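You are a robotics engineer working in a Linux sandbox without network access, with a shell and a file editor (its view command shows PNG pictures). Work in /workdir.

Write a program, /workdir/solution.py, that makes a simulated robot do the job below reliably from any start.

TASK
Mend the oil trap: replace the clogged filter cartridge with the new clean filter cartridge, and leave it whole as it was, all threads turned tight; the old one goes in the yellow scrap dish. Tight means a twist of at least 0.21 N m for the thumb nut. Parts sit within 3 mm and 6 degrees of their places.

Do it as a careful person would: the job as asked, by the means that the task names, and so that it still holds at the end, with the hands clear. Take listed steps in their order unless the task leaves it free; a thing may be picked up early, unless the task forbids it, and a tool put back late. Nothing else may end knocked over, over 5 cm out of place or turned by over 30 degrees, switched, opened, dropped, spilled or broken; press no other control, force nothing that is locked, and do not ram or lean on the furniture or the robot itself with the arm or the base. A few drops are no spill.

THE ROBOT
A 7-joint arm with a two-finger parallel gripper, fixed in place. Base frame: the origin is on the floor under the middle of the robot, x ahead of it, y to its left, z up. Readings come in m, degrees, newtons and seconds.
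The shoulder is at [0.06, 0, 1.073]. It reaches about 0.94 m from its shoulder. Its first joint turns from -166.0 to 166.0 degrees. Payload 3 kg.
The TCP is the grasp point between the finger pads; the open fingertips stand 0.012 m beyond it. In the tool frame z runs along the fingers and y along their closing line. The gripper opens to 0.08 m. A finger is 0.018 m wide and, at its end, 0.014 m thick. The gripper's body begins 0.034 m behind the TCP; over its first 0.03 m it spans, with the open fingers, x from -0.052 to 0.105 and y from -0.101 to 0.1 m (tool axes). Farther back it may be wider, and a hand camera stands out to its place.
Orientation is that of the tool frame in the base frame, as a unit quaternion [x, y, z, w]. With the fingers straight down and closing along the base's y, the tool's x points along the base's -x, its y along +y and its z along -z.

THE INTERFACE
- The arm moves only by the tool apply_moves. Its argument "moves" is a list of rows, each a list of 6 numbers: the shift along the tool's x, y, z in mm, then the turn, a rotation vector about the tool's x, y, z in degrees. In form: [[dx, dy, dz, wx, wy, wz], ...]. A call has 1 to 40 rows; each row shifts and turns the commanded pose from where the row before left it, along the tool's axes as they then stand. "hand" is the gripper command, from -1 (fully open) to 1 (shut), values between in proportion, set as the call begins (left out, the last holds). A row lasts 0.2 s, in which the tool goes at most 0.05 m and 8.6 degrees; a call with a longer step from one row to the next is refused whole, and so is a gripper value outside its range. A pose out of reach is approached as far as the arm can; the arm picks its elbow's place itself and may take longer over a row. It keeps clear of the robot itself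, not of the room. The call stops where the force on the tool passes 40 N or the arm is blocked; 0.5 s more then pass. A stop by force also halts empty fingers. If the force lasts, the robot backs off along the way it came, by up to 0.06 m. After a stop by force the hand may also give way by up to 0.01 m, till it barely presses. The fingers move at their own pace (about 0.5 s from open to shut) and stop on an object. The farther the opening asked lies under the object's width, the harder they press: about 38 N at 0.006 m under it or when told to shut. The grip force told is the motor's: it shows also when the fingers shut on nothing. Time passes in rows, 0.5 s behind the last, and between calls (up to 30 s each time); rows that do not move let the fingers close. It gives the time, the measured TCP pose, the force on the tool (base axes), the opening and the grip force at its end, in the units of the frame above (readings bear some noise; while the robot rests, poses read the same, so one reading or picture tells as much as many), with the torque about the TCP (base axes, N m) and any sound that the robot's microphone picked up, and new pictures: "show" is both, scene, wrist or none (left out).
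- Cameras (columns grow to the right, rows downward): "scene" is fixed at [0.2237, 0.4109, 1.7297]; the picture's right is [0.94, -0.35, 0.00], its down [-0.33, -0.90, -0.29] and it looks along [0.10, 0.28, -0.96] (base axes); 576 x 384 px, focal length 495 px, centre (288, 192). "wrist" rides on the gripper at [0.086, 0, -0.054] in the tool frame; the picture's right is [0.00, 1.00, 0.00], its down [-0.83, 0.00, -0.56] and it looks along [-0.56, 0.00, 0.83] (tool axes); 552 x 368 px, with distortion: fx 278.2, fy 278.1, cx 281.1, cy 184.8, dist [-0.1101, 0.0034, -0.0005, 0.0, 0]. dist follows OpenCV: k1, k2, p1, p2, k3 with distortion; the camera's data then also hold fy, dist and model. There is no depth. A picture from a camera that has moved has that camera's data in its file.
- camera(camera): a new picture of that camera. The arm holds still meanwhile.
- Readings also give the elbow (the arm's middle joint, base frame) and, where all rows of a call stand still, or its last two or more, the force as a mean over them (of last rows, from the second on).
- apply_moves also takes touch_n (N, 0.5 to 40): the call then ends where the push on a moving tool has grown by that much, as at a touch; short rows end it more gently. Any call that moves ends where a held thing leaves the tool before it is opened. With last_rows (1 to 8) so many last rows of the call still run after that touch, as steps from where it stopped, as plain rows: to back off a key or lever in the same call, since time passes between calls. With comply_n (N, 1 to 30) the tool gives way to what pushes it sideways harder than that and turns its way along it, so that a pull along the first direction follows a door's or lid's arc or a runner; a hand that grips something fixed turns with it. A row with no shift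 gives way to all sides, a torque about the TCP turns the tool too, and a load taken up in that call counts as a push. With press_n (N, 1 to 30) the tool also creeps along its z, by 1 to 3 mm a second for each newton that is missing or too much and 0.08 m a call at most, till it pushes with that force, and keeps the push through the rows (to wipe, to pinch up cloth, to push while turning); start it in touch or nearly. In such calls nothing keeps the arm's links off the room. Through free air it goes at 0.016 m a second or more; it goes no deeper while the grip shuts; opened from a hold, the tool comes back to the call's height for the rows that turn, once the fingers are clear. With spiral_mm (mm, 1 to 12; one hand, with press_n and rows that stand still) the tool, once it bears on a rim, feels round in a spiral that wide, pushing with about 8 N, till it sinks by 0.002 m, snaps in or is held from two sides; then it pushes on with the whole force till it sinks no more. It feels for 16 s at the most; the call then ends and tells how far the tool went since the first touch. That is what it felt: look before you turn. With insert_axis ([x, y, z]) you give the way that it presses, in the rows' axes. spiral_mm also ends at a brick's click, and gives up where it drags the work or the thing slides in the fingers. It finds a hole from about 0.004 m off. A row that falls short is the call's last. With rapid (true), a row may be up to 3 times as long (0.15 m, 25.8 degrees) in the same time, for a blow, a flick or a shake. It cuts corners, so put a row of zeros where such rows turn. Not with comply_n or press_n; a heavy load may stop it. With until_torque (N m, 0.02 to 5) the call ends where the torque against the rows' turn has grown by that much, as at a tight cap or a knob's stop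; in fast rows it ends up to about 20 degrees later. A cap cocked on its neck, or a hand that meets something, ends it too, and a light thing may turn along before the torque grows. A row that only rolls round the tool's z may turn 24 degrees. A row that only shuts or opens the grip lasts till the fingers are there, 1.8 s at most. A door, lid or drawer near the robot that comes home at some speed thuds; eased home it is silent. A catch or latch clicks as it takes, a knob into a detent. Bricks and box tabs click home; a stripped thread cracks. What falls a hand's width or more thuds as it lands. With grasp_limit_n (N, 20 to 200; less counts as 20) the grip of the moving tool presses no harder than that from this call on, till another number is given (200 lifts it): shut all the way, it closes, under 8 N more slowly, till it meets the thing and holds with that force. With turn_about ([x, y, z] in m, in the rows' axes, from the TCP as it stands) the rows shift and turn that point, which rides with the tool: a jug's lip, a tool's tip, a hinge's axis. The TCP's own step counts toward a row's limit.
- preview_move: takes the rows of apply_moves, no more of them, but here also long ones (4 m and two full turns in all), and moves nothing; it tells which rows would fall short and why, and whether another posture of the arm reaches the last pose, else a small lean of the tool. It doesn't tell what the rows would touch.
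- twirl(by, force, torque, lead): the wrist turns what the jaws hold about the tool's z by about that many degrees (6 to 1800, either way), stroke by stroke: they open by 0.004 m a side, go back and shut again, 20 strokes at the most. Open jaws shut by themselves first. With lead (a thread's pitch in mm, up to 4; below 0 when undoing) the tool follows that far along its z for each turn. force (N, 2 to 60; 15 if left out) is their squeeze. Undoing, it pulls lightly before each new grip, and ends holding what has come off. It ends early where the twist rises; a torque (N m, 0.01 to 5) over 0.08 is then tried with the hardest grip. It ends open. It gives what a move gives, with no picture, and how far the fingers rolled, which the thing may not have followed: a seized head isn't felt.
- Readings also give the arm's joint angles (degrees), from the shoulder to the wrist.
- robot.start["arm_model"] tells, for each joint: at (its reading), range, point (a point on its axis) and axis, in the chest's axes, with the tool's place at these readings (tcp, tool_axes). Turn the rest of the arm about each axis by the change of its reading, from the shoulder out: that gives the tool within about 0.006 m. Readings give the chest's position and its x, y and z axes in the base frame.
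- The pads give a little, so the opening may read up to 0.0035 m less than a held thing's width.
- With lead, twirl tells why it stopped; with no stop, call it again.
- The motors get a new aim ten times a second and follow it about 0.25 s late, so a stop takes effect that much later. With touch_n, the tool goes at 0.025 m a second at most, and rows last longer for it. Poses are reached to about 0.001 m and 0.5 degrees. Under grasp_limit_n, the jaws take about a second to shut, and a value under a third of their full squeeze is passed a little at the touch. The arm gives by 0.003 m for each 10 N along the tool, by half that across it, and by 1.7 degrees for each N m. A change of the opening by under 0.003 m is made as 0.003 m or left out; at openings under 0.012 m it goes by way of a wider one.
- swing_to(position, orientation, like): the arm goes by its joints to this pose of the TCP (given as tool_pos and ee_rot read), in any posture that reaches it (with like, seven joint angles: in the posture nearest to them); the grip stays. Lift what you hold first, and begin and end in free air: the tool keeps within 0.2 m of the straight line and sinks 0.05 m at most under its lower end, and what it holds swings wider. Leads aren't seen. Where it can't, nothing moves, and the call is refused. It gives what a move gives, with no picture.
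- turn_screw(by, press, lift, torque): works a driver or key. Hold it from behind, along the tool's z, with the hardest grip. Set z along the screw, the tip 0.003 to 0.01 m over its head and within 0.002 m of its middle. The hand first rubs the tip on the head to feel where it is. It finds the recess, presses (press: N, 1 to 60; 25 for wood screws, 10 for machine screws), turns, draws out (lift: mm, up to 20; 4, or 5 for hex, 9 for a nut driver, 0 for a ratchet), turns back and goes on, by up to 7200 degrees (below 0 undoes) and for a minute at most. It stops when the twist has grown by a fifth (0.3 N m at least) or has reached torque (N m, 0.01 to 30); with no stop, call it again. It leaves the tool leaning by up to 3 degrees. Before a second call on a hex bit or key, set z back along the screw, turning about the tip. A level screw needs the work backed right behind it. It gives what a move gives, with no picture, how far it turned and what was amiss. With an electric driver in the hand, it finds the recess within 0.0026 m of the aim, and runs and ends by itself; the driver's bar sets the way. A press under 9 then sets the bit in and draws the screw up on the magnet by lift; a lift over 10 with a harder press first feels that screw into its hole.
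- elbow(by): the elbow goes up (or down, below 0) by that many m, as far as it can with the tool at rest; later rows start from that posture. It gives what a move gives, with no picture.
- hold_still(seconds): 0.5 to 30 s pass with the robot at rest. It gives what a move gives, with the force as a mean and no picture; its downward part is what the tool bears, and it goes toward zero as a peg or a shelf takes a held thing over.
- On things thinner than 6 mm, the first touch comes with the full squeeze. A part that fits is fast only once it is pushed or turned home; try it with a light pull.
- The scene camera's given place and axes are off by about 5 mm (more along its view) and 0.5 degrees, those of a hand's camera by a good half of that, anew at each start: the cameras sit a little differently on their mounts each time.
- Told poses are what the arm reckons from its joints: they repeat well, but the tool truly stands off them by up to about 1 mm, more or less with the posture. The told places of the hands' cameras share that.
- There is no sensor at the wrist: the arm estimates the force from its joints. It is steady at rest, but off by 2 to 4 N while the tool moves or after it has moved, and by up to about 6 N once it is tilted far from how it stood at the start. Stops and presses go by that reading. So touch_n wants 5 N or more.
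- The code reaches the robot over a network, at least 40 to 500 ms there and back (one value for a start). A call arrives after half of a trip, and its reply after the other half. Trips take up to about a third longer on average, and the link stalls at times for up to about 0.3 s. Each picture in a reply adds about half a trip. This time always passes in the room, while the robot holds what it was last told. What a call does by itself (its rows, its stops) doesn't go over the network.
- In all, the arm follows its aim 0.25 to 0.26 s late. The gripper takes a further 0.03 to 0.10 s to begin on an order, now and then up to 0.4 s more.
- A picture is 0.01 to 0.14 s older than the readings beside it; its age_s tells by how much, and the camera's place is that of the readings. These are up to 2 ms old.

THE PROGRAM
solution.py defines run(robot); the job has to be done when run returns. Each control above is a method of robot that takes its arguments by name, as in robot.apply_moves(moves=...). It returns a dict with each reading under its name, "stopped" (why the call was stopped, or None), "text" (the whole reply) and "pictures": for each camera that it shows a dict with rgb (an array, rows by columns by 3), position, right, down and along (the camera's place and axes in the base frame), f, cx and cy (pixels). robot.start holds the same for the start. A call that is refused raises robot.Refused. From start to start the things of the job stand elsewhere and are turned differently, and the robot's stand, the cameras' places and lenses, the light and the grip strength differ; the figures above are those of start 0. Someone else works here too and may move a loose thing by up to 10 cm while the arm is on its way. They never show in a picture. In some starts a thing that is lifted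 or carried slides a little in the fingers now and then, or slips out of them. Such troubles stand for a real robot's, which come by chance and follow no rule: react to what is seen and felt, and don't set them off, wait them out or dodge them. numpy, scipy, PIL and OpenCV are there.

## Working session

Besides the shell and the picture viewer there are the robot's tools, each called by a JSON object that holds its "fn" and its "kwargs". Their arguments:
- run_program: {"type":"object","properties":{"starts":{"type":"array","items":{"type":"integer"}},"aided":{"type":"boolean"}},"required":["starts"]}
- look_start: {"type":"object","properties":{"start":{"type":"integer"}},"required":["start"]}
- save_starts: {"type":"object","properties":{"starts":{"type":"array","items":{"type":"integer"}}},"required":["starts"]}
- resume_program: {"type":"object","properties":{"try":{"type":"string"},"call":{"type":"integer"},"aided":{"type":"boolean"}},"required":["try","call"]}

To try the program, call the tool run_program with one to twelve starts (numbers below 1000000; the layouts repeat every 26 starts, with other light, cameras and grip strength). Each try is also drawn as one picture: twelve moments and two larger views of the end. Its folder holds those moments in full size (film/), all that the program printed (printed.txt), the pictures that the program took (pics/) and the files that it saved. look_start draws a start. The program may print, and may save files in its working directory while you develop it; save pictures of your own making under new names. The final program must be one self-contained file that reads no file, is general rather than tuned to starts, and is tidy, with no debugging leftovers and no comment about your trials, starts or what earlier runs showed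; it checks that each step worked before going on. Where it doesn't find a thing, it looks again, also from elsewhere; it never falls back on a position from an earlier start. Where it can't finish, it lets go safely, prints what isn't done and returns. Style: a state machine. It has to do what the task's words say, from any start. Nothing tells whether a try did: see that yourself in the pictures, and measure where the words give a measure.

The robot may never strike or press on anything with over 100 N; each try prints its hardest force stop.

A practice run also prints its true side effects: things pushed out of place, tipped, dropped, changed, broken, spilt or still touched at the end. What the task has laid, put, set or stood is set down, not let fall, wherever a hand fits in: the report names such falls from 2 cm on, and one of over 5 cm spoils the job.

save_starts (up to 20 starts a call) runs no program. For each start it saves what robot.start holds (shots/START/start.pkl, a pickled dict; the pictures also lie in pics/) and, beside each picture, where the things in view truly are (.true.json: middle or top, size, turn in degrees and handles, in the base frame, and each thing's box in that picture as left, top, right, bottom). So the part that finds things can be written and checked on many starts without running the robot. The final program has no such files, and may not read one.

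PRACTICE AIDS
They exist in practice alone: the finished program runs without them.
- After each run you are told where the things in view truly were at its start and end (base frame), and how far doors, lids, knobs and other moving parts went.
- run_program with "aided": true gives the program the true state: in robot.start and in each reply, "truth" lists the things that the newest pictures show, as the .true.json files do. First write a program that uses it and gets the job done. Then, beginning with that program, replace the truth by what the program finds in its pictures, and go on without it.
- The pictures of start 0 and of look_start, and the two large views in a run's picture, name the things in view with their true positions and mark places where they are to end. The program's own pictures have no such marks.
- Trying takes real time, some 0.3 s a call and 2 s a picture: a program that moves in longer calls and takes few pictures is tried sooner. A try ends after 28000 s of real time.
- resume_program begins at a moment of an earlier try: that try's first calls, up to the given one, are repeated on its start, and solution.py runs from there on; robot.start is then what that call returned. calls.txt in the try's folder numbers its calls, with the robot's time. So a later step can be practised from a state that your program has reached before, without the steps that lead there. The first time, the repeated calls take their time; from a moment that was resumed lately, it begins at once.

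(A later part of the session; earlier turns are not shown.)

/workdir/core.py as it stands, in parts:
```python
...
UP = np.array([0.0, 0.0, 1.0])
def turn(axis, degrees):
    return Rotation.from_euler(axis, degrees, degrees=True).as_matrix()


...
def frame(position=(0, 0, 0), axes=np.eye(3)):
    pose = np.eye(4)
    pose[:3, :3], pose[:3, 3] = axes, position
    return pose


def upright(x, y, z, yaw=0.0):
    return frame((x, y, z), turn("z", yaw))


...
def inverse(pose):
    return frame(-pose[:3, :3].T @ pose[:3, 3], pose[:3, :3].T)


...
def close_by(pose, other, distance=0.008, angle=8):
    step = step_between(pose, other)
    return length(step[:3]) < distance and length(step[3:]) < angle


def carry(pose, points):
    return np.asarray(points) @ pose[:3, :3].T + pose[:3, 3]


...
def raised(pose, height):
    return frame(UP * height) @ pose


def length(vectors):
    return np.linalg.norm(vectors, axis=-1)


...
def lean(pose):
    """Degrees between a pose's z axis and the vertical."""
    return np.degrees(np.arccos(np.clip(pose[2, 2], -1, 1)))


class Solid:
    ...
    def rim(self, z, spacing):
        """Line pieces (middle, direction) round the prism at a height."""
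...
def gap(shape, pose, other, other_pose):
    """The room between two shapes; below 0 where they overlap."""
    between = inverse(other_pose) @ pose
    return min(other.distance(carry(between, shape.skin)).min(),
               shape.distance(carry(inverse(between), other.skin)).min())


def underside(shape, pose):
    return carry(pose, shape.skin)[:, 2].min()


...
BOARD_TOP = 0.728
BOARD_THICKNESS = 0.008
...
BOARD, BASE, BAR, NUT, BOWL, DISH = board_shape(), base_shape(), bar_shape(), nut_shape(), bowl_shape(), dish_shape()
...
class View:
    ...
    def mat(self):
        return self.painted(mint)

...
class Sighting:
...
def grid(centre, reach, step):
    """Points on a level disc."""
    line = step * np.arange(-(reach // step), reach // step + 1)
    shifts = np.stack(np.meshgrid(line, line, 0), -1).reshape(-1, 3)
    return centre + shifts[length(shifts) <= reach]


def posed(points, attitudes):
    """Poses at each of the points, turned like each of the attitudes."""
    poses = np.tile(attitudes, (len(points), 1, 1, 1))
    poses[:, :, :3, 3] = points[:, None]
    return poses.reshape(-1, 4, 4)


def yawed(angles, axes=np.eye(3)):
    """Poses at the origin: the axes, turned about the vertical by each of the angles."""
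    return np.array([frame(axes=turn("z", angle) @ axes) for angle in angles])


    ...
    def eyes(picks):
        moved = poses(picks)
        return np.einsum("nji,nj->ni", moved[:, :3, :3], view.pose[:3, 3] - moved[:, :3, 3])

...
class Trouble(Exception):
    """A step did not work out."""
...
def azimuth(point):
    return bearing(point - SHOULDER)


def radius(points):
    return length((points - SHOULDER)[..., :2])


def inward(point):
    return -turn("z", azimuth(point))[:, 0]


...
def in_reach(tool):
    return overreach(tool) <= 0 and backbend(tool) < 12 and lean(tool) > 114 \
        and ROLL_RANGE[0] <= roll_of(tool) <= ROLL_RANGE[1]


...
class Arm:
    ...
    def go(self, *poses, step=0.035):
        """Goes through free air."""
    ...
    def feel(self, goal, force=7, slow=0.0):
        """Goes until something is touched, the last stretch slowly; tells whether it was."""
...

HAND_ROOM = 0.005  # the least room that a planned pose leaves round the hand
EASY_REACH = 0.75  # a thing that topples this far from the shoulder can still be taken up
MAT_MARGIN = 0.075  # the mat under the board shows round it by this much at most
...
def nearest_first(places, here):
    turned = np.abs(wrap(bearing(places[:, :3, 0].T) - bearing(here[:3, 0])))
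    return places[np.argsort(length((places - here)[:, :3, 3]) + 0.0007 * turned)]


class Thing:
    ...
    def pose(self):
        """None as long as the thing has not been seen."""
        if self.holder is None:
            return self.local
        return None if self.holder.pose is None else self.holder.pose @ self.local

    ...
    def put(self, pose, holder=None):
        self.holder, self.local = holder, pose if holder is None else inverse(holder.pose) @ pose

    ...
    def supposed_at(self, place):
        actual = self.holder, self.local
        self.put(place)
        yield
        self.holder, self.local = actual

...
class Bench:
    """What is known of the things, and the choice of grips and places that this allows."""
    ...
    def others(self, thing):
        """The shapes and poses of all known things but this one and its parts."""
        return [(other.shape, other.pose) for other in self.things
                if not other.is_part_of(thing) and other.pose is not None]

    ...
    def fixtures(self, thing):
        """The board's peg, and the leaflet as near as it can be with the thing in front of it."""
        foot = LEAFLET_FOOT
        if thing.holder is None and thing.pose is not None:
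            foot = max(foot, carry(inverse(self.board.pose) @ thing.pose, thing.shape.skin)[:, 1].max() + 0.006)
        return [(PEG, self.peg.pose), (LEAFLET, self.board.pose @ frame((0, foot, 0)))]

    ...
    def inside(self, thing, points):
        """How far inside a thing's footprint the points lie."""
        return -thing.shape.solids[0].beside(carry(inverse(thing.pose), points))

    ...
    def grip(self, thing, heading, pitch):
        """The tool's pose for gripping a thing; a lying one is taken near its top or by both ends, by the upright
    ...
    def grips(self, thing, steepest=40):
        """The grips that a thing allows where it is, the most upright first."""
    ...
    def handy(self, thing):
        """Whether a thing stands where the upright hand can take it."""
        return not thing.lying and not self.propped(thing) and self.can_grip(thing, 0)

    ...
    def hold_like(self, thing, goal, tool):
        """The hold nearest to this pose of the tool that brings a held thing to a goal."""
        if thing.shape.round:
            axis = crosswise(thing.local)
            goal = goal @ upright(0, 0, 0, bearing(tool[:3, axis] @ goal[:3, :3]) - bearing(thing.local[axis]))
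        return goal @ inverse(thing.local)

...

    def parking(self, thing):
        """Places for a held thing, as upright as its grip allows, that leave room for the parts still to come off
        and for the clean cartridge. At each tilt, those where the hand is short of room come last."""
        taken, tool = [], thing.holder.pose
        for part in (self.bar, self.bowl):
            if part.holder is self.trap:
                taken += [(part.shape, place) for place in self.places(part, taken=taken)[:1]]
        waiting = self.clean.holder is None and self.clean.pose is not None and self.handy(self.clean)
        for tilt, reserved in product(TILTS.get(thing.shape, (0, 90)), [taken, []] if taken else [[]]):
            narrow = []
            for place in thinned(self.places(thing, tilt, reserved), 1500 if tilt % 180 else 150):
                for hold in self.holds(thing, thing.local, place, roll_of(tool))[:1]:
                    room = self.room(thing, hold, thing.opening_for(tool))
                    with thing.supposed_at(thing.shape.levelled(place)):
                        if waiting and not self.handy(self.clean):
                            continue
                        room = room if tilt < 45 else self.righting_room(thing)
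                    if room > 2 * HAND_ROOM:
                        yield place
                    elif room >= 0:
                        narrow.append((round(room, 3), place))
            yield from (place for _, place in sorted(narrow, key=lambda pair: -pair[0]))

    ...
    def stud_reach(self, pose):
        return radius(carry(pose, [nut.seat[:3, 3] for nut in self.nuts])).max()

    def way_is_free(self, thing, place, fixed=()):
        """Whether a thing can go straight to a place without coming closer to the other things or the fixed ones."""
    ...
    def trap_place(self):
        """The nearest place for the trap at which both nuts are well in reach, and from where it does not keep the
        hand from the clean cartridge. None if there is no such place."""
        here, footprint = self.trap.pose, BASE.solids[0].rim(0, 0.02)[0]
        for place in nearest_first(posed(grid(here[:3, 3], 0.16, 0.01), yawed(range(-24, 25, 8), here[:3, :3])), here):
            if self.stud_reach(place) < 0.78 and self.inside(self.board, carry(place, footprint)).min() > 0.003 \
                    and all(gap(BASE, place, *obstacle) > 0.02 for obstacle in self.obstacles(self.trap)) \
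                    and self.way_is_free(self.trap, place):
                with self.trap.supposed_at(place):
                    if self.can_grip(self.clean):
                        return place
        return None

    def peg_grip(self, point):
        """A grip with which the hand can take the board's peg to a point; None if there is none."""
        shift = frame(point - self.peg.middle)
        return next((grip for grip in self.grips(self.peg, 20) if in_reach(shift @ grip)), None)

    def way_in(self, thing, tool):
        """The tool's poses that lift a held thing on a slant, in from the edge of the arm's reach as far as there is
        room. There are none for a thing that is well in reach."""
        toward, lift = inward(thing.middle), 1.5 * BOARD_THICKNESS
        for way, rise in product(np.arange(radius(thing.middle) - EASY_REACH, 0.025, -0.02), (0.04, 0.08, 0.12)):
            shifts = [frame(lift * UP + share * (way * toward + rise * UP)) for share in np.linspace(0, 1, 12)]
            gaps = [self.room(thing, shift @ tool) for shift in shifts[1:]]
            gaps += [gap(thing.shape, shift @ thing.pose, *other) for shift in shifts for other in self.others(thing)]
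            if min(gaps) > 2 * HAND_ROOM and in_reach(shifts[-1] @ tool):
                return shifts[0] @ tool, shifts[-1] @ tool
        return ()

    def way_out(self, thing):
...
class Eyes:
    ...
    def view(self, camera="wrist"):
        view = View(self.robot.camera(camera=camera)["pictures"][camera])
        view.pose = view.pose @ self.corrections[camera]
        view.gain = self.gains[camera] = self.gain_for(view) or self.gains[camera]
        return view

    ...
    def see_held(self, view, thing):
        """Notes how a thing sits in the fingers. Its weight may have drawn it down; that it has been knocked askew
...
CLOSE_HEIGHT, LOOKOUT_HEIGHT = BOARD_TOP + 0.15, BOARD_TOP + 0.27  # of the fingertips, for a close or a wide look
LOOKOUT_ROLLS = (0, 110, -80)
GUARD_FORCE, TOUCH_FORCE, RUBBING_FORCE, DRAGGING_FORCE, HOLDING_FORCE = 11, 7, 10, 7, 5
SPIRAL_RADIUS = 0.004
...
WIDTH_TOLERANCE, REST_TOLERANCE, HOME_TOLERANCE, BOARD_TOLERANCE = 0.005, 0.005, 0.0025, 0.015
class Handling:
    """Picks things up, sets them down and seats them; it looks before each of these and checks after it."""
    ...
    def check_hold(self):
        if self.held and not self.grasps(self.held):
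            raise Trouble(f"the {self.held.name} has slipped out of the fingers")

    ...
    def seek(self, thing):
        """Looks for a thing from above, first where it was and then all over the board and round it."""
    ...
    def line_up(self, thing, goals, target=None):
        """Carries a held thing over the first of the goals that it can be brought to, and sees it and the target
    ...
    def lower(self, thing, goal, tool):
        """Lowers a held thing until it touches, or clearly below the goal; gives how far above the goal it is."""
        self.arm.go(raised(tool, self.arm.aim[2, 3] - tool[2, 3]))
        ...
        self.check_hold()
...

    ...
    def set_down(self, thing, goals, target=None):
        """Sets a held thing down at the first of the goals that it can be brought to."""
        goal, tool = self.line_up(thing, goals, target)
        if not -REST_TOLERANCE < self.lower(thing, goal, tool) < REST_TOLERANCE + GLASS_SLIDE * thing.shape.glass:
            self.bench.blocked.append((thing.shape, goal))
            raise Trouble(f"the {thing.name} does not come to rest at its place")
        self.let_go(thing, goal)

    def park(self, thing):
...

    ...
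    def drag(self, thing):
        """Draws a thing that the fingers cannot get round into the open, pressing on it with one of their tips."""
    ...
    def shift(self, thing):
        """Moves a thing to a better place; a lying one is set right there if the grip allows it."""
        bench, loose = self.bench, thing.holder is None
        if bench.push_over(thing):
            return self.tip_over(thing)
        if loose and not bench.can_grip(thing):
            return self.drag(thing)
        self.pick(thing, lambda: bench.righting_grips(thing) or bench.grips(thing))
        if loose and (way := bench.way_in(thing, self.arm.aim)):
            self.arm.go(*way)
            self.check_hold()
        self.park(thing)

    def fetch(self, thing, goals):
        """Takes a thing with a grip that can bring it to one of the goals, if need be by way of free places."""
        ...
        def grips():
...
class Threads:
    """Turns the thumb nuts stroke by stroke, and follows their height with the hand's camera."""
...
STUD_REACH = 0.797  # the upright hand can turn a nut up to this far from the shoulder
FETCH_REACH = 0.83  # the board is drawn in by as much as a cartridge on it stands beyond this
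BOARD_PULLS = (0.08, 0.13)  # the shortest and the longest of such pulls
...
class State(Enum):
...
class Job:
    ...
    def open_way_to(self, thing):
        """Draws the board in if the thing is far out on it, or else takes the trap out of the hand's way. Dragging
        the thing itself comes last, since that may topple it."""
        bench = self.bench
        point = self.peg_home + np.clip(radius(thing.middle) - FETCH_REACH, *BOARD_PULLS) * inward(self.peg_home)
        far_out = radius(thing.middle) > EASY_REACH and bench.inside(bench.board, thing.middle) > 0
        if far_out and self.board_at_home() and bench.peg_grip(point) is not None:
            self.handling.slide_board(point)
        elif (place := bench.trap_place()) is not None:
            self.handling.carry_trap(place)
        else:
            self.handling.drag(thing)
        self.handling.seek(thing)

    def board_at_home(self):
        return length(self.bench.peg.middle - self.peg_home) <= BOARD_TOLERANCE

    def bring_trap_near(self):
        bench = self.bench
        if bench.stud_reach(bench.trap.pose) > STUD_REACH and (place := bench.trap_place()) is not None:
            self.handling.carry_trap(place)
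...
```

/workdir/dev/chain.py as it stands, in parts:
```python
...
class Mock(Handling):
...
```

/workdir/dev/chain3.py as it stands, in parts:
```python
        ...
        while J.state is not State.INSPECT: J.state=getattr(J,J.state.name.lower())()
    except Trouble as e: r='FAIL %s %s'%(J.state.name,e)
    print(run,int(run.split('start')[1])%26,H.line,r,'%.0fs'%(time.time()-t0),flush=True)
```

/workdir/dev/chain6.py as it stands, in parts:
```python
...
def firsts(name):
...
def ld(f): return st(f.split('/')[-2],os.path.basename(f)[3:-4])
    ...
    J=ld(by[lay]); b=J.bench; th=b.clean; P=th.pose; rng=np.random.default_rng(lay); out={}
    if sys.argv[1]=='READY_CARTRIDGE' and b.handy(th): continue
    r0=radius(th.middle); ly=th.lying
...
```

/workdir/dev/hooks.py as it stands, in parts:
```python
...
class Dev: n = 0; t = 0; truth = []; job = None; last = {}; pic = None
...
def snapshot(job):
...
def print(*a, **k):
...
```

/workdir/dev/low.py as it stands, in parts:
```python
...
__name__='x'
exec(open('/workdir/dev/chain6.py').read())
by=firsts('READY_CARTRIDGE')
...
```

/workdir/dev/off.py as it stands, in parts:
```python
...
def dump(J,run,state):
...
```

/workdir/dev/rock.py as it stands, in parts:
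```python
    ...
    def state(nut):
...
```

```bash
cd /workdir && cat > /tmp/e.py <<'E'
import sys; sys.path.insert(0,'dev'); from ed import *
sub('f_bench','''    def parking(self, thing):
        """Places for a held thing, as upright as its grip allows, that leave room for the parts still to come off
        and for the clean cartridge. At each tilt, those where the hand is short of room come last."""
        taken, tool = [], thing.holder.pose
        for part in (self.bar, self.bowl):
            if part.holder is self.trap:
                taken += [(part.shape, place) for place in self.places(part, taken=taken)[:1]]
        waiting''','''    def reserve(self):
        """The shapes and the future places of the large parts that are still to come off the trap."""
        taken = []
        for part in (self.bar, self.bowl):
            if part.holder is self.trap:
                taken += [(part.shape, place) for place in self.places(part, taken=taken)[:1]]
        return taken

    def parking(self, thing):
        """Places for a held thing, as upright as its grip allows, that leave room for the parts still to come off
        and for the clean cartridge. At each tilt, those where the hand is short of room come last."""
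        taken, tool = self.reserve(), thing.holder.pose
        waiting''')
sub('f_bench','''        for place in nearest_first(posed(grid(here[:3, 3], 0.16, 0.01), yawed(range(-24, 25, 8), here[:3, :3])), here):
            if self.stud_reach(place) < 0.78 and self.inside(self.board, carry(place, footprint)).min() > 0.003 \\
                    and all(gap(BASE, place, *obstacle) > 0.02 for obstacle in self.obstacles(self.trap)) \\
                    and self.way_is_free(self.trap, place):
''','''        places = nearest_first(posed(grid(here[:3, 3], 0.16, 0.01), yawed(range(-24, 25, 8), here[:3, :3])), here)
        obstacles = self.obstacles(self.trap)
        for room, place in product((0.02, 0.01), places):
            if self.stud_reach(place) < 0.78 and self.inside(self.board, carry(place, footprint)).min() > 0.003 \\
                    and all(gap(BASE, place, *obstacle) > room for obstacle in obstacles) \\
                    and self.way_is_free(self.trap, place):
''')
sub('f_bench','''    def way_in(self, thing, tool):
        """The tool's poses that lift a held thing on a slant, in from the edge of the arm's reach as far as there is
        room. There are none for a thing that is well in reach."""
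        toward, lift = inward(thing.middle), 1.5 * BOARD_THICKNESS
        for way, rise in product(np.arange(radius(thing.middle) - EASY_REACH, 0.025, -0.02), (0.04, 0.08, 0.12)):
            shifts = [frame(lift * UP + share * (way * toward + rise * UP)) for share in np.linspace(0, 1, 12)]
            gaps = [self.room(thing, shift @ tool) for shift in shifts[1:]]
            gaps += [gap(thing.shape, shift @ thing.pose, *other) for shift in shifts for other in self.others(thing)]
            if min(gaps) > 2 * HAND_ROOM and in_reach(shifts[-1] @ tool):
                return shifts[0] @ tool, shifts[-1] @ tool
        return ()
''','''    def can_carry(self, thing, start, goal):
        """Whether the hand can take what it holds straight from one pose of the tool to another."""
        for tool in (blend(start, goal, share) for share in np.linspace(1, 0.08, 12)):
            if not in_reach(tool) or self.room(thing, tool) < CARRYING_ROOM \\
                    or any(gap(thing.shape, tool @ thing.local, *other) < CARRYING_ROOM for other in self.others(thing)):
                return False
        return True

    def low_way(self, thing, tool):
        """A handy place to which a round thing, held upright, can go straight and just above the board, and the
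        tool's pose over it. Places on the board come before those on the mat. None if there is no such way."""
        if not thing.shape.round or lean(thing.pose) > 5:
            return None
        here = frame(thing.middle * (1, 1, 0))
        places = sorted(self.places(thing, 0, self.reserve()), key=lambda place: -place[2, 3].round(3))
        for place, spin in product(places, (0, 35, -35, 70, -70)):
            over = upright(*place[:2, 3], 0, spin) @ inverse(here) @ tool
            if length((over - tool)[:3, 3]) < 0.22 and self.can_carry(thing, tool, over):
                with thing.supposed_at(place):
                    if self.handy(thing) and (self.clean.holder or self.handy(self.clean)):
                        return place, over
        return None

    def way_in(self, thing, tool):
        """The tool's pose to which a held thing is lifted on a slant, in from the edge of the arm's reach as far as
        there is room. None for a thing that is well in reach."""
        ways = product(np.arange(radius(thing.middle) - EASY_REACH, 0.025, -0.02), (0.04, 0.08, 0.12))
        goals = (frame(way * inward(thing.middle) + rise * UP) @ tool for way, rise in ways)
        return next((goal for goal in goals if self.can_carry(thing, tool, goal)), None)
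''')
sub('f_bench','''HAND_ROOM = 0.005  # the least room that a planned pose leaves round the hand
''','''HAND_ROOM, CARRYING_ROOM = 0.005, 0.009  # the least room round the hand at a planned pose, and on a low way
''')
sub('h_hand','''        goal, tool = self.line_up(thing, goals, target)
        if not -REST_TOLERANCE''','''        self.land(thing, *self.line_up(thing, goals, target))

    def land(self, thing, goal, tool):
        if not -REST_TOLERANCE''')
sub('h_hand','''        if loose and (way := bench.way_in(thing, self.arm.aim)):
            self.arm.go(*way)
            self.check_hold()
        self.park(thing)
''','''        if loose:
            self.draw_in(thing)
        if self.held:
            self.park(thing)

    def draw_in(self, thing):
        """Takes a thing that has just been gripped to a handy place without lifting it high. Where there is no way
        for that, it stays in the hand and is at least brought in from the edge of the arm's reach as it rises."""
        arm, bench = self.arm, self.bench
        lifted = raised(arm.aim, LOW_LIFT + max(0, BOARD_TOP - underside(thing.shape, thing.pose)))
        if way := bench.low_way(thing, lifted):
            place, over = way
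            touched = any(arm.feel(pose, GUARD_FORCE) for pose in (lifted, over))
            self.check_hold()
            if touched:
                raise Trouble(f"something is in the way of the {thing.name}")
            self.eyes.see_held(self.eyes.view(), thing)
            self.land(thing, place, bench.hold_like(thing, place, over))
        elif (goal := bench.way_in(thing, lifted)) is not None:
            arm.go(lifted, goal)
            self.check_hold()
''')
sub('h_hand','''LOOKOUT_ROLLS = (0, 110, -80)
''','''LOW_LIFT = 0.015  # by which a thing is lifted that has nothing but the board's peg to pass over
LOOKOUT_ROLLS = (0, 110, -80)
''')
sub('j_job','''        bench = self.bench
        if bench.stud_reach(bench.trap.pose) > STUD_REACH and (place := bench.trap_place()) is not None:
            self.handling.carry_trap(place)
        if bench.stud_reach(bench.trap.pose) > STUD_REACH:
            raise Trouble("a thumb nut is still out of reach")
        return State.UNDO_NUTS
''','''        """Where the trap has no room to come nearer, the board is drawn in, or else the clean cartridge makes way."""
        bench = self.bench
        for _ in range(3):
            if bench.stud_reach(bench.trap.pose) <= STUD_REACH:
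                return State.UNDO_NUTS
            if self.handling.held is None and (place := bench.trap_place()) is not None:
                self.handling.carry_trap(place)
            elif self.handling.held or not self.draw_board_in(bench.stud_reach(bench.trap.pose) - EASY_REACH):
                self.handling.shift(bench.clean)
        raise Trouble("a thumb nut is still out of reach")
''')
sub('j_job','''        bench = self.bench
        point = self.peg_home + np.clip(radius(thing.middle) - FETCH_REACH, *BOARD_PULLS) * inward(self.peg_home)
        far_out = radius(thing.middle) > EASY_REACH and bench.inside(bench.board, thing.middle) > 0
        if far_out and self.board_at_home() and bench.peg_grip(point) is not None:
            self.handling.slide_board(point)
        elif (place := bench.trap_place()) is not None:
            self.handling.carry_trap(place)
        else:
            self.handling.drag(thing)
        self.handling.seek(thing)
''','''        bench = self.bench
        far_out = radius(thing.middle) > EASY_REACH and bench.inside(bench.board, thing.middle) > 0
        if not (far_out and self.draw_board_in(radius(thing.middle) - FETCH_REACH)):
            if (place := bench.trap_place()) is not None:
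                self.handling.carry_trap(place)
            else:
                self.handling.drag(thing)
        self.handling.seek(thing)

    def draw_board_in(self, way):
        """Draws the board nearer, unless it has been or its peg cannot be gripped; tells whether it was done."""
        point = self.peg_home + np.clip(way, *BOARD_PULLS) * inward(self.peg_home)
        if not self.board_at_home() or self.bench.peg_grip(point) is None:
            return False
        self.handling.slide_board(point)
        return True
''')
E
python3 /tmp/e.py && cat > dev/chain8.py <<'E'
"planner-level whole job with noisy (mode n) or mixed (mode m) layouts. chain8.py mode seed count [layouts]"
__name__='x'
exec(open('/workdir/dev/chain6.py').read())
mode,seed,count=sys.argv[1],int(sys.argv[2]),int(sys.argv[3]); rng=np.random.default_rng(seed)
class M(Mock):
    def pick(self,thing,grips=None):
        if self.held is thing: return
        P=thing.pose; Mock.pick(self,thing,grips); self.low=P@inverse(thing.local)
    def draw_in(self,thing):
        b=self.bench; high=self.arm.pose; self.arm.pose=self.low; P=thing.pose
        w=b.low_way(thing,raised(self.low,LOW_LIFT+max(0,BOARD_TOP-underside(thing.shape,thing.pose))))
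        self.arm.pose=high
        if w: thing.put(w[0]); self.line+='L(%d,%d,%d)>'%(1e3*radius(w[0][:3,3]),1e3*w[0][2,3],1e3*length((w[0]-P)[:3,3]))
    def set_down(self,thing,goals,target=None):
        Mock.set_down(self,thing,goals,target)
        e=rng.normal(0,0.001,3)*(1,1,0)
        if thing.lying and thing.shape.round: e=e+np.cross(UP,thing.pose[:3,2])*rng.uniform(-0.008,0.008)
        thing.put(frame(e)@thing.pose)
    def carry_trap(self,place):
        trap=self.bench.trap; d=length((place-trap.pose)[:3,3])
        self.pick(trap,lambda:(g for g in self.bench.grips(trap) if in_reach(place@inverse(trap.pose)@g))); trap.put(place@upright(*rng.normal(0,0.001,2),0,rng.normal(0,.5))); self.line+='T%d>'%(1e3*d)
    def slide_board(self,point):
        b=self.bench; p=b.peg.middle
        if b.peg_grip(point) is None: raise Trouble('peg')
        c=b.board.middle; a=np.cross(p-c,point-p)[2]/(length(p-c)**2+0.2**2)
        Mv=frame(point,turn('z',np.degrees(a)))@frame(-p); self.line+='B>'
        for t in (b.board,b.dish,b.clean,b.clogged,b.trap):
            if t.holder is None: t.put(Mv@t.pose)
    def seat(self,part,entry,rest=0,push=0):
        trap=self.bench.trap; self.fetch(part,lambda:[raised(trap.pose@part.seat,rest)]); part.holder,part.local=trap,part.seat; self.line+='s'
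def undo(s,nut):
    s.arm.pose=s.bench.grip(nut,azimuth(nut.middle)-75,0); nut.put(nut.pose,s.arm)
Threads.undo=undo; Threads.tighten=Threads.nip_up=lambda s,n:None
by=firsts('READY_CARTRIDGE'); by[9]='/workdir/runs/100_start581/st_011_READY_CARTRIDGE.pkl'
lays=list(map(int,sys.argv[4:])) or sorted(by)
def build(lay):
    J=ld(by[lay]); b=J.bench; tag=str(lay)
    if mode=='n':
        b.board.put(b.board.pose@upright(*rng.normal(0,0.0035,2),0,rng.normal(0,0.6)))
        for t in (b.dish,b.clean): t.put(frame((*rng.normal(0,0.002,2),0))@t.pose)
    if mode=='m':
        while True:
            o=int(rng.choice(sorted(by))); ob=ld(by[o]).bench; Mv=b.board.pose@inverse(ob.board.pose)
            for n in ('dish','clean','trap'): getattr(b,n).put(frame((*rng.normal(0,0.012,2),0))@Mv@getattr(ob,n).pose@(upright(0,0,0,rng.normal(0,12)) if n=='trap' else np.eye(4)))
            if o and radius(b.clean.middle)<0.88 and b.stud_reach(b.trap.pose)<0.87 and b.inside(b.board,b.clean.middle)>0 and b.inside(b.board,carry(b.trap.pose,BASE.solids[0].rim(0,.02)[0])).min()>0 and min(gap(t.shape,t.pose,*x) for t in (b.clean,b.trap) for x in b.others(t)+b.fixtures(t)[:1])>0.006: break
        tag+='/%d'%o; Dev.job=J
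    J.trap_home,J.peg_home=inverse(b.board.pose)@b.trap.pose,b.peg.middle
    return J,tag
for i in range(count):
    J,tag=build(lays[i%len(lays)]); b=J.bench; H=J.handling; H.__class__=M; H.line=''; t0=time.time(); r='ok'; T0=b.trap.pose; snap=snapshot(J)
    info='c%d s%d d%d'%(1e3*radius(b.clean.middle),1e3*b.stud_reach(T0),1e3*radius(b.dish.middle))
    try:
        while J.state is not State.INSPECT: J.state=getattr(J,J.state.name.lower())()
        if not close_by(b.trap.pose,T0,0.04,25): r='FAIL trap not back'
    except Trouble as e: r='FAIL %s %s'%(J.state.name,e)
    if r!='ok': pickle.dump((lays[i%len(lays)],snap),open(f'/tmp/fail_{mode}_{seed}_{i}.pkl','wb'))
    print(i,tag,info,H.line,r,'%.0fs'%(time.time()-t0),flush=True)
E
(python3 dev/chain8.py o 0 4 2 4 7 11 > /tmp/c1.txt 2>&1 &) ; python3 dev/chain8.py o 0 4 18 19 22 9 > /tmp/c2.txt 2>&1; sleep 5; cat /tmp/c1.txt /tmp/c2.txt; awk 'length>120' src/*.py
```

```text
0 2 c868 s699 d793 L(775,728,172)>0>0>0>0>0>sssss ok 14s
1 4 c837 s856 d800 L(694,728,143)>T80>0>0>0>0>0>sssssT81> ok 17s
2 7 c837 s751 d777 L(775,728,112)>0>0>0>0>0>sssss ok 17s
3 11 c870 s699 d715 L(717,728,152)>0>0>0>0>0>sssss ok 17s
0 18 c800 s739 d845 L(748,728,53)>0>0>0>0>0>sssss ok 16s
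1 19 c862 s789 d804 L(751,728,144)>0>0>0>0>0>sssss ok 13s
2 22 c873 s759 d806 L(738,720,199)>0>0>0>0>0>sssss ok 20s
3 9 c755 s813 d677 T22>0>0>0>0>0>sssssT21> ok 13s
                    or any(gap(thing.shape, tool @ thing.local, *other) < CARRYING_ROOM for other in self.others(thing)):
```

```bash
cd /workdir && cat > /tmp/e.py <<'E'
import sys; sys.path.insert(0,'dev'); from ed import *
sub('f_bench','''            if not in_reach(tool) or self.room(thing, tool) < CARRYING_ROOM \\
                    or any(gap(thing.shape, tool @ thing.local, *other) < CARRYING_ROOM for other in self.others(thing)):
                return False
''','''            gaps = (gap(thing.shape, tool @ thing.local, *other) for other in self.others(thing))
            if not in_reach(tool) or self.room(thing, tool) < CARRYING_ROOM or min(gaps) < CARRYING_ROOM:
                return False
''')
E
python3 /tmp/e.py
python3 dev/mk.py stop=UNDO_NUTS; nohup nice python3 dev/chain8.py n 1 104 > /tmp/n1.txt 2>&1 &
sleep 1
```

```text
2596 lines
```

{"fn": "run_program", "kwargs": {"starts": [548,550,553,557,564,565,516,581,579,542,539,574], "aided": true}}

```text
start 548: the program ran to its end; ended at 75 s after 29 calls; force stops 0; side effects: none; picture: runs/101_start548/film.png
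truly, at the start (base frame, m): oil trap base middle [0.321, 0.636, 0.787], turned -12.0 degrees; clean filter cartridge middle [0.506, 0.746, 0.753], turned 67.0 degrees; trap bowl middle [0.321, 0.636, 0.788], turned -12.0 degrees; clamp bar middle [0.321, 0.636, 0.827], turned -12.0 degrees; thumb nut middle [0.267, 0.648, 0.84], turned -12.0 degrees; thumb nut middle [0.376, 0.625, 0.84], turned -12.0 degrees; clogged filter cartridge middle [0.321, 0.636, 0.78], turned -12.0 degrees; yellow scrap dish top [0.179, 0.787, 0.732], turned 0.0 degrees
truly, at the end (base frame, m): oil trap base middle [0.321, 0.636, 0.787], turned -12.0 degrees; clean filter cartridge middle [0.569, 0.584, 0.753], turned 66.0 degrees; trap bowl middle [0.321, 0.636, 0.788], turned -12.0 degrees; clamp bar middle [0.321, 0.636, 0.827], turned -12.0 degrees; thumb nut middle [0.267, 0.648, 0.84], turned -12.0 degrees; thumb nut middle [0.376, 0.625, 0.84], turned -12.0 degrees; clogged filter cartridge middle [0.321, 0.636, 0.78], turned -12.0 degrees; yellow scrap dish top [0.179, 0.787, 0.732], turned 0.0 degrees; yellow toner plug middle [0.684, 0.742, 0.726], turned -180.0 degrees; purple toner plug middle [0.727, 0.742, 0.726], turned -180.0 degrees; parts board middle [0.37, 0.707, 0.727], turned 0.0 degrees; red toner plug middle [0.769, 0.742, 0.726], turned -180.0 degrees; yellow toner plug middle [0.706, 0.802, 0.726], turned 180.0 degrees; purple toner plug middle [0.748, 0.802, 0.726], turned 180.0 degrees; orange toner plug middle [0.812, 0.742, 0.726], turned -180.0 degrees; red toner plug middle [0.79, 0.802, 0.726], turned 180.0 degrees
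calls 29 sim 74s real 155s cpu 23s

start 550: the program ran to its end; ended at 86 s after 40 calls; force stops 0; side effects: none; picture: runs/101_start550/film.png
truly, at the start (base frame, m): oil trap base middle [0.354, 0.747, 0.787], turned 49.0 degrees; clean filter cartridge middle [0.544, 0.683, 0.753], turned -111.0 degrees; trap bowl middle [0.354, 0.747, 0.788], turned 49.0 degrees; clamp bar middle [0.354, 0.747, 0.827], turned 49.0 degrees; thumb nut middle [0.317, 0.705, 0.84], turned 49.0 degrees; thumb nut middle [0.391, 0.789, 0.84], turned 49.0 degrees; clogged filter cartridge middle [0.354, 0.747, 0.78], turned 49.0 degrees; yellow scrap dish top [0.141, 0.796, 0.732], turned -3.0 degrees
truly, at the end (base frame, m): oil trap base middle [0.314, 0.678, 0.787], turned 49.0 degrees; clean filter cartridge middle [0.446, 0.577, 0.753], turned -111.0 degrees; trap bowl middle [0.314, 0.678, 0.788], turned 49.0 degrees; clamp bar middle [0.314, 0.678, 0.827], turned 49.0 degrees; thumb nut middle [0.277, 0.636, 0.84], turned 49.0 degrees; thumb nut middle [0.351, 0.72, 0.84], turned 49.0 degrees; yellow scrap dish top [0.141, 0.796, 0.732], turned -3.0 degrees; parts board middle [0.327, 0.707, 0.727], turned -3.0 degrees; scrap dish middle [0.141, 0.796, 0.74], turned -3.0 degrees; oil trap leaflet middle [0.316, 1.002, 0.853], turned -4.0 degrees; yellow toner plug middle [0.634, 0.742, 0.726], turned -180.0 degrees; yellow toner plug middle [0.655, 0.802, 0.726], turned -180.0 degrees; purple toner plug middle [0.677, 0.742, 0.726], turned -180.0 degrees; purple toner plug middle [0.698, 0.802, 0.726], turned -180.0 degrees; red toner plug middle [0.719, 0.742, 0.726], turned -180.0 degrees
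calls 40 sim 86s real 176s cpu 21s

start 553: the program ran to its end; ended at 74 s after 31 calls; force stops 0; side effects: none; picture: runs/101_start553/film.png
truly, at the start (base frame, m): oil trap base middle [0.365, 0.655, 0.787], turned 5.0 degrees; clean filter cartridge middle [0.527, 0.696, 0.753], turned 139.0 degrees; trap bowl middle [0.365, 0.655, 0.788], turned 5.0 degrees; clamp bar middle [0.365, 0.655, 0.827], turned 5.0 degrees; thumb nut middle [0.309, 0.65, 0.84], turned 5.0 degrees; thumb nut middle [0.42, 0.66, 0.84], turned 5.0 degrees; clogged filter cartridge middle [0.365, 0.655, 0.78], turned 5.0 degrees; yellow scrap dish top [0.16, 0.773, 0.732], turned 3.0 degrees
truly, at the end (base frame, m): oil trap base middle [0.365, 0.655, 0.787], turned 5.0 degrees; clean filter cartridge middle [0.563, 0.591, 0.753], turned 103.0 degrees; trap bowl middle [0.365, 0.655, 0.788], turned 5.0 degrees; clamp bar middle [0.365, 0.655, 0.827], turned 5.0 degrees; thumb nut middle [0.309, 0.65, 0.84], turned 5.0 degrees; thumb nut middle [0.42, 0.66, 0.84], turned 5.0 degrees; clogged filter cartridge middle [0.365, 0.655, 0.78], turned 5.0 degrees; yellow scrap dish top [0.16, 0.773, 0.732], turned 3.0 degrees; yellow toner plug middle [0.684, 0.742, 0.726], turned -180.0 degrees; purple toner plug middle [0.727, 0.742, 0.726], turned -180.0 degrees; parts board middle [0.353, 0.702, 0.727], turned 3.0 degrees; yellow toner plug middle [0.705, 0.802, 0.726], turned -180.0 degrees; red toner plug middle [0.769, 0.742, 0.726], turned -180.0 degrees; purple toner plug middle [0.748, 0.802, 0.726], turned -180.0 degrees; orange toner plug middle [0.812, 0.742, 0.726], turned -180.0 degrees; red toner plug middle [0.79, 0.802, 0.726], turned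 -180.0 degrees
calls 31 sim 74s real 143s cpu 20s

start 557: the program ran to its end; ended at 69 s after 28 calls; force stops 0; side effects: none; picture: runs/101_start557/film.png
truly, at the start (base frame, m): oil trap base middle [0.457, 0.556, 0.787], turned -21.0 degrees; clean filter cartridge middle [0.708, 0.581, 0.753], turned -162.0 degrees; trap bowl middle [0.457, 0.556, 0.788], turned -21.0 degrees; clamp bar middle [0.457, 0.556, 0.827], turned -21.0 degrees; thumb nut middle [0.405, 0.576, 0.84], turned -21.0 degrees; thumb nut middle [0.509, 0.536, 0.84], turned -21.0 degrees; clogged filter cartridge middle [0.457, 0.556, 0.78], turned -21.0 degrees; yellow scrap dish top [0.27, 0.685, 0.732], turned 0.0 degrees; scrap dish middle [0.27, 0.685, 0.74], turned 0.0 degrees
truly, at the end (base frame, m): oil trap base middle [0.457, 0.556, 0.787], turned -21.0 degrees; clean filter cartridge middle [0.589, 0.487, 0.753], turned -77.0 degrees; trap bowl middle [0.457, 0.556, 0.788], turned -21.0 degrees; clamp bar middle [0.457, 0.556, 0.827], turned -21.0 degrees; thumb nut middle [0.405, 0.576, 0.84], turned -21.0 degrees; thumb nut middle [0.509, 0.536, 0.84], turned -21.0 degrees; clogged filter cartridge middle [0.457, 0.556, 0.78], turned -21.0 degrees; yellow scrap dish top [0.27, 0.685, 0.732], turned 0.0 degrees; parts board middle [0.46, 0.605, 0.727], turned 0.0 degrees; yellow toner plug middle [0.784, 0.642, 0.726], turned -180.0 degrees; purple toner plug middle [0.827, 0.642, 0.726], turned -180.0 degrees; yellow toner plug middle [0.806, 0.702, 0.726], turned 180.0 degrees; red toner plug middle [0.869, 0.642, 0.726], turned -180.0 degrees; purple toner plug middle [0.848, 0.702, 0.726], turned 180.0 degrees; orange toner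 plug middle [0.912, 0.642, 0.726], turned -180.0 degrees; red toner plug middle [0.89, 0.702, 0.726], turned 180.0 degrees
calls 28 sim 68s real 148s cpu 22s

start 564: the program ran to its end; ended at 73 s after 30 calls; force stops 0; side effects: none; picture: runs/101_start564/film.png
truly, at the start (base frame, m): oil trap base middle [0.241, 0.7, 0.787], turned -29.0 degrees; clean filter cartridge middle [0.485, 0.679, 0.753], turned -95.0 degrees; trap bowl middle [0.241, 0.7, 0.788], turned -29.0 degrees; clamp bar middle [0.241, 0.7, 0.827], turned -29.0 degrees; thumb nut middle [0.192, 0.728, 0.84], turned -29.0 degrees; thumb nut middle [0.29, 0.673, 0.84], turned -29.0 degrees; clogged filter cartridge middle [0.241, 0.7, 0.78], turned -29.0 degrees; yellow scrap dish top [0.069, 0.846, 0.732], turned -2.0 degrees
truly, at the end (base frame, m): oil trap base middle [0.241, 0.7, 0.787], turned -29.0 degrees; clean filter cartridge middle [0.466, 0.628, 0.753], turned -94.0 degrees; trap bowl middle [0.241, 0.7, 0.788], turned -29.0 degrees; clamp bar middle [0.241, 0.7, 0.827], turned -29.0 degrees; thumb nut middle [0.192, 0.728, 0.84], turned -29.0 degrees; thumb nut middle [0.29, 0.673, 0.84], turned -29.0 degrees; clogged filter cartridge middle [0.241, 0.7, 0.78], turned -29.0 degrees; yellow scrap dish top [0.069, 0.846, 0.732], turned -2.0 degrees; yellow toner plug middle [0.584, 0.792, 0.726], turned -180.0 degrees; purple toner plug middle [0.627, 0.792, 0.726], turned -180.0 degrees; parts board middle [0.256, 0.759, 0.727], turned -2.0 degrees; red toner plug middle [0.669, 0.792, 0.726], turned -180.0 degrees; yellow toner plug middle [0.606, 0.852, 0.726], turned 180.0 degrees; purple toner plug middle [0.648, 0.852, 0.726],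 turned 180.0 degrees; orange toner plug middle [0.712, 0.792, 0.726], turned -180.0 degrees; red toner plug middle [0.69, 0.852, 0.726], turned 180.0 degrees
calls 30 sim 73s real 137s cpu 19s

start 565: the program ran to its end; ended at 75 s after 28 calls; force stops 0; side effects: none; picture: runs/101_start565/film.png
truly, at the start (base frame, m): oil trap base middle [0.354, 0.68, 0.787], turned 37.0 degrees; clean filter cartridge middle [0.538, 0.716, 0.753], turned -4.0 degrees; trap bowl middle [0.354, 0.68, 0.788], turned 37.0 degrees; clamp bar middle [0.354, 0.68, 0.827], turned 37.0 degrees; thumb nut middle [0.309, 0.646, 0.84], turned 37.0 degrees; thumb nut middle [0.398, 0.713, 0.84], turned 37.0 degrees; clogged filter cartridge middle [0.354, 0.68, 0.78], turned 37.0 degrees; yellow scrap dish top [0.163, 0.798, 0.732], turned -4.0 degrees
truly, at the end (base frame, m): oil trap base middle [0.354, 0.68, 0.787], turned 37.0 degrees; clean filter cartridge middle [0.546, 0.573, 0.753], turned -3.0 degrees; trap bowl middle [0.354, 0.68, 0.788], turned 37.0 degrees; clamp bar middle [0.354, 0.68, 0.827], turned 37.0 degrees; thumb nut middle [0.309, 0.646, 0.84], turned 37.0 degrees; thumb nut middle [0.398, 0.713, 0.84], turned 37.0 degrees; clogged filter cartridge middle [0.354, 0.68, 0.78], turned 37.0 degrees; yellow scrap dish top [0.163, 0.798, 0.732], turned -4.0 degrees; yellow toner plug middle [0.684, 0.742, 0.726], turned -180.0 degrees; parts board middle [0.346, 0.704, 0.727], turned -4.0 degrees; purple toner plug middle [0.727, 0.742, 0.726], turned -180.0 degrees; yellow toner plug middle [0.706, 0.802, 0.726], turned 180.0 degrees; red toner plug middle [0.769, 0.742, 0.726], turned -180.0 degrees; purple toner plug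 middle [0.748, 0.802, 0.726], turned 180.0 degrees; orange toner plug middle [0.812, 0.742, 0.726], turned -180.0 degrees; red toner plug middle [0.79, 0.802, 0.726], turned 180.0 degrees
calls 28 sim 74s real 145s cpu 19s

start 516: the program ran to its end; ended at 90 s after 37 calls; force stops 0; side effects: none; picture: runs/101_start516/film.png
truly, at the start (base frame, m): oil trap base middle [0.42, 0.641, 0.787], turned -5.0 degrees; clean filter cartridge middle [0.612, 0.679, 0.753], turned -132.0 degrees; trap bowl middle [0.42, 0.641, 0.788], turned -5.0 degrees; clamp bar middle [0.42, 0.641, 0.827], turned -5.0 degrees; thumb nut middle [0.364, 0.647, 0.84], turned -5.0 degrees; thumb nut middle [0.476, 0.636, 0.84], turned -5.0 degrees; clogged filter cartridge middle [0.42, 0.641, 0.78], turned -5.0 degrees; yellow scrap dish top [0.332, 0.759, 0.732], turned -90.0 degrees
truly, at the end (base frame, m): oil trap base middle [0.42, 0.641, 0.787], turned -5.0 degrees; clean filter cartridge middle [0.328, 0.546, 0.753], turned -95.0 degrees; trap bowl middle [0.42, 0.641, 0.788], turned -5.0 degrees; clamp bar middle [0.42, 0.641, 0.827], turned -5.0 degrees; thumb nut middle [0.364, 0.647, 0.84], turned -5.0 degrees; thumb nut middle [0.476, 0.636, 0.84], turned -5.0 degrees; clogged filter cartridge middle [0.42, 0.641, 0.78], turned -5.0 degrees; yellow scrap dish top [0.332, 0.759, 0.732], turned -90.0 degrees; parts board middle [0.434, 0.67, 0.727], turned 0.0 degrees; scrap dish middle [0.332, 0.759, 0.74], turned -90.0 degrees; oil trap leaflet middle [0.328, 0.973, 0.853], turned 3.0 degrees; purple face towel middle [-0.026, 0.75, 0.743], its own corners [[-0.104, 0.678, 0.728], [0.053, 0.672, 0.739], [0.045, 0.814, 0.753],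 [-0.082, 0.766, 0.763]], 29% lying open; white towel dish middle [-0.025, 0.75, 0.74], turned 0.0 degrees
Trying to stand the clean cartridge within reach: the clean cartridge does not come to rest at its place.
calls 37 sim 90s real 166s cpu 24s

start 581: the program ran to its end; ended at 49 s after 23 calls; force stops 0; side effects: none; picture: runs/101_start581/film.png
truly, at the start (base frame, m): oil trap base middle [0.464, 0.682, 0.787], turned -9.0 degrees; clean filter cartridge middle [0.532, 0.589, 0.753], turned -91.0 degrees; trap bowl middle [0.464, 0.682, 0.788], turned -9.0 degrees; clamp bar middle [0.464, 0.682, 0.827], turned -9.0 degrees; thumb nut middle [0.408, 0.692, 0.84], turned -9.0 degrees; thumb nut middle [0.519, 0.673, 0.84], turned -9.0 degrees; clogged filter cartridge middle [0.464, 0.682, 0.78], turned -9.0 degrees; yellow scrap dish top [0.256, 0.648, 0.732], turned -10.0 degrees
truly, at the end (base frame, m): oil trap base middle [0.444, 0.673, 0.787], turned -25.0 degrees; clean filter cartridge middle [0.532, 0.589, 0.753], turned -91.0 degrees; trap bowl middle [0.444, 0.673, 0.788], turned -25.0 degrees; clamp bar middle [0.444, 0.673, 0.827], turned -25.0 degrees; thumb nut middle [0.393, 0.696, 0.84], turned -25.0 degrees; thumb nut middle [0.494, 0.649, 0.84], turned -25.0 degrees; clogged filter cartridge middle [0.444, 0.673, 0.78], turned -25.0 degrees; yellow scrap dish top [0.256, 0.648, 0.732], turned -10.0 degrees; parts board middle [0.407, 0.655, 0.727], turned -3.0 degrees; scrap dish middle [0.256, 0.648, 0.74], turned -10.0 degrees; oil trap leaflet middle [0.378, 0.96, 0.853], turned 3.0 degrees; yellow toner plug middle [0.734, 0.692, 0.726], turned -180.0 degrees; yellow toner plug middle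 [0.755, 0.752, 0.726], turned -180.0 degrees; purple toner plug middle [0.777, 0.692, 0.726], turned -180.0 degrees; purple toner plug middle [0.798, 0.752, 0.726], turned -180.0 degrees; yellow toner lead middle [0.744, 0.894, 0.722]
calls 23 sim 49s real 125s cpu 18s

start 579: the program ran to its end; ended at 71 s after 28 calls; force stops 0; side effects: none; picture: runs/101_start579/film.png
truly, at the start (base frame, m): oil trap base middle [0.365, 0.655, 0.787], turned 5.0 degrees; clean filter cartridge middle [0.527, 0.696, 0.753], turned 139.0 degrees; trap bowl middle [0.365, 0.655, 0.788], turned 5.0 degrees; clamp bar middle [0.365, 0.655, 0.827], turned 5.0 degrees; thumb nut middle [0.309, 0.65, 0.84], turned 5.0 degrees; thumb nut middle [0.421, 0.66, 0.84], turned 5.0 degrees; clogged filter cartridge middle [0.365, 0.655, 0.78], turned 5.0 degrees; yellow scrap dish top [0.16, 0.773, 0.732], turned 3.0 degrees
truly, at the end (base frame, m): oil trap base middle [0.365, 0.655, 0.787], turned 5.0 degrees; clean filter cartridge middle [0.563, 0.589, 0.753], turned 104.0 degrees; trap bowl middle [0.365, 0.655, 0.788], turned 5.0 degrees; clamp bar middle [0.365, 0.655, 0.827], turned 5.0 degrees; thumb nut middle [0.309, 0.65, 0.84], turned 5.0 degrees; yellow scrap dish top [0.16, 0.773, 0.732], turned 3.0 degrees; yellow toner plug middle [0.684, 0.742, 0.726], turned -180.0 degrees; purple toner plug middle [0.727, 0.742, 0.726], turned -180.0 degrees; parts board middle [0.354, 0.701, 0.727], turned 3.0 degrees; yellow toner plug middle [0.706, 0.802, 0.726], turned 180.0 degrees; red toner plug middle [0.769, 0.742, 0.726], turned -180.0 degrees; purple toner plug middle [0.748, 0.802, 0.726], turned 180.0 degrees; orange toner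 plug middle [0.812, 0.742, 0.726], turned -180.0 degrees; red toner plug middle [0.79, 0.802, 0.726], turned 180.0 degrees; blue toner plug middle [0.854, 0.742, 0.726], turned -180.0 degrees; orange toner plug middle [0.833, 0.802, 0.726], turned 180.0 degrees
calls 28 sim 70s real 140s cpu 19s

start 542: the program ran to its end; ended at 77 s after 29 calls; force stops 0; side effects: none; picture: runs/101_start542/film.png
truly, at the start (base frame, m): oil trap base middle [0.42, 0.642, 0.787], turned -5.0 degrees; clean filter cartridge middle [0.612, 0.68, 0.753], turned -132.0 degrees; trap bowl middle [0.42, 0.642, 0.788], turned -5.0 degrees; clamp bar middle [0.419, 0.642, 0.827], turned -5.0 degrees; thumb nut middle [0.364, 0.647, 0.84], turned -5.0 degrees; thumb nut middle [0.475, 0.636, 0.84], turned -5.0 degrees; clogged filter cartridge middle [0.42, 0.642, 0.78], turned -5.0 degrees; yellow scrap dish top [0.332, 0.759, 0.732], turned -90.0 degrees
truly, at the end (base frame, m): oil trap base middle [0.419, 0.642, 0.787], turned -5.0 degrees; clean filter cartridge middle [0.614, 0.478, 0.745], turned 158.0 degrees; trap bowl middle [0.419, 0.642, 0.788], turned -5.0 degrees; clamp bar middle [0.419, 0.642, 0.827], turned -5.0 degrees; thumb nut middle [0.364, 0.647, 0.84], turned -5.0 degrees; thumb nut middle [0.475, 0.636, 0.84], turned -5.0 degrees; clogged filter cartridge middle [0.419, 0.642, 0.78], turned -5.0 degrees; yellow scrap dish top [0.332, 0.759, 0.732], turned -90.0 degrees; yellow toner plug middle [0.734, 0.692, 0.726], turned -180.0 degrees; parts board middle [0.434, 0.67, 0.727], turned 0.0 degrees; purple toner plug middle [0.777, 0.692, 0.726], turned -180.0 degrees; red toner plug middle [0.819, 0.692, 0.726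], turned -180.0 degrees; yellow toner plug middle [0.755, 0.752, 0.726], turned -180.0 degrees; orange toner plug middle [0.862, 0.692, 0.726], turned -180.0 degrees; purple toner plug middle [0.798, 0.752, 0.726], turned -180.0 degrees; red toner plug middle [0.84, 0.752, 0.726], turned -180.0 degrees
calls 29 sim 77s real 160s cpu 25s

start 539: the program ran to its end; ended at 79 s after 28 calls; force stops 0; side effects: none; picture: runs/101_start539/film.png
truly, at the start (base frame, m): oil trap base middle [0.354, 0.68, 0.787], turned 37.0 degrees; clean filter cartridge middle [0.538, 0.716, 0.753], turned -4.0 degrees; trap bowl middle [0.354, 0.68, 0.788], turned 37.0 degrees; clamp bar middle [0.354, 0.68, 0.827], turned 37.0 degrees; thumb nut middle [0.309, 0.646, 0.84], turned 37.0 degrees; thumb nut middle [0.398, 0.713, 0.84], turned 37.0 degrees; clogged filter cartridge middle [0.354, 0.68, 0.78], turned 37.0 degrees; yellow scrap dish top [0.163, 0.798, 0.732], turned -4.0 degrees
truly, at the end (base frame, m): oil trap base middle [0.354, 0.68, 0.787], turned 37.0 degrees; clean filter cartridge middle [0.545, 0.562, 0.753], turned -4.0 degrees; trap bowl middle [0.354, 0.68, 0.788], turned 37.0 degrees; clamp bar middle [0.354, 0.68, 0.827], turned 37.0 degrees; thumb nut middle [0.309, 0.646, 0.84], turned 37.0 degrees; thumb nut middle [0.398, 0.713, 0.84], turned 37.0 degrees; clogged filter cartridge middle [0.354, 0.68, 0.78], turned 37.0 degrees; yellow scrap dish top [0.163, 0.798, 0.732], turned -4.0 degrees; yellow toner plug middle [0.684, 0.742, 0.726], turned -180.0 degrees; parts board middle [0.346, 0.704, 0.727], turned -4.0 degrees; purple toner plug middle [0.727, 0.742, 0.726], turned -180.0 degrees; red toner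 plug middle [0.769, 0.742, 0.726], turned -180.0 degrees; yellow toner plug middle [0.706, 0.802, 0.726], turned 180.0 degrees; purple toner plug middle [0.748, 0.802, 0.726], turned 180.0 degrees; orange toner plug middle [0.812, 0.742, 0.726], turned -180.0 degrees; red toner plug middle [0.79, 0.802, 0.726], turned 180.0 degrees
calls 28 sim 78s real 141s cpu 19s

start 574: the program ran to its end; ended at 66 s after 28 calls; force stops 0; side effects: none; picture: runs/101_start574/film.png
truly, at the start (base frame, m): oil trap base middle [0.321, 0.636, 0.787], turned -12.0 degrees; clean filter cartridge middle [0.506, 0.746, 0.753], turned 67.0 degrees; trap bowl middle [0.321, 0.636, 0.788], turned -12.0 degrees; clamp bar middle [0.321, 0.636, 0.827], turned -12.0 degrees; thumb nut middle [0.267, 0.648, 0.84], turned -12.0 degrees; thumb nut middle [0.376, 0.625, 0.84], turned -12.0 degrees; clogged filter cartridge middle [0.321, 0.636, 0.78], turned -12.0 degrees; yellow scrap dish top [0.179, 0.787, 0.732], turned 0.0 degrees
truly, at the end (base frame, m): oil trap base middle [0.321, 0.636, 0.787], turned -12.0 degrees; clean filter cartridge middle [0.49, 0.585, 0.753], turned 137.0 degrees; trap bowl middle [0.321, 0.636, 0.788], turned -12.0 degrees; clamp bar middle [0.321, 0.636, 0.827], turned -12.0 degrees; thumb nut middle [0.267, 0.648, 0.84], turned -12.0 degrees; thumb nut middle [0.376, 0.625, 0.84], turned -12.0 degrees; clogged filter cartridge middle [0.321, 0.636, 0.78], turned -12.0 degrees; yellow scrap dish top [0.179, 0.787, 0.732], turned 0.0 degrees; parts board middle [0.37, 0.707, 0.727], turned 0.0 degrees; yellow toner plug middle [0.684, 0.742, 0.726], turned -180.0 degrees; purple toner plug middle [0.727,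 0.742, 0.726], turned -180.0 degrees; yellow toner plug middle [0.706, 0.802, 0.726], turned 180.0 degrees; red toner plug middle [0.769, 0.742, 0.726], turned -180.0 degrees; purple toner plug middle [0.748, 0.802, 0.726], turned 180.0 degrees; orange toner plug middle [0.812, 0.742, 0.726], turned -180.0 degrees; scrap dish middle [0.179, 0.787, 0.74], turned 0.0 degrees
calls 28 sim 66s real 125s cpu 17s
```

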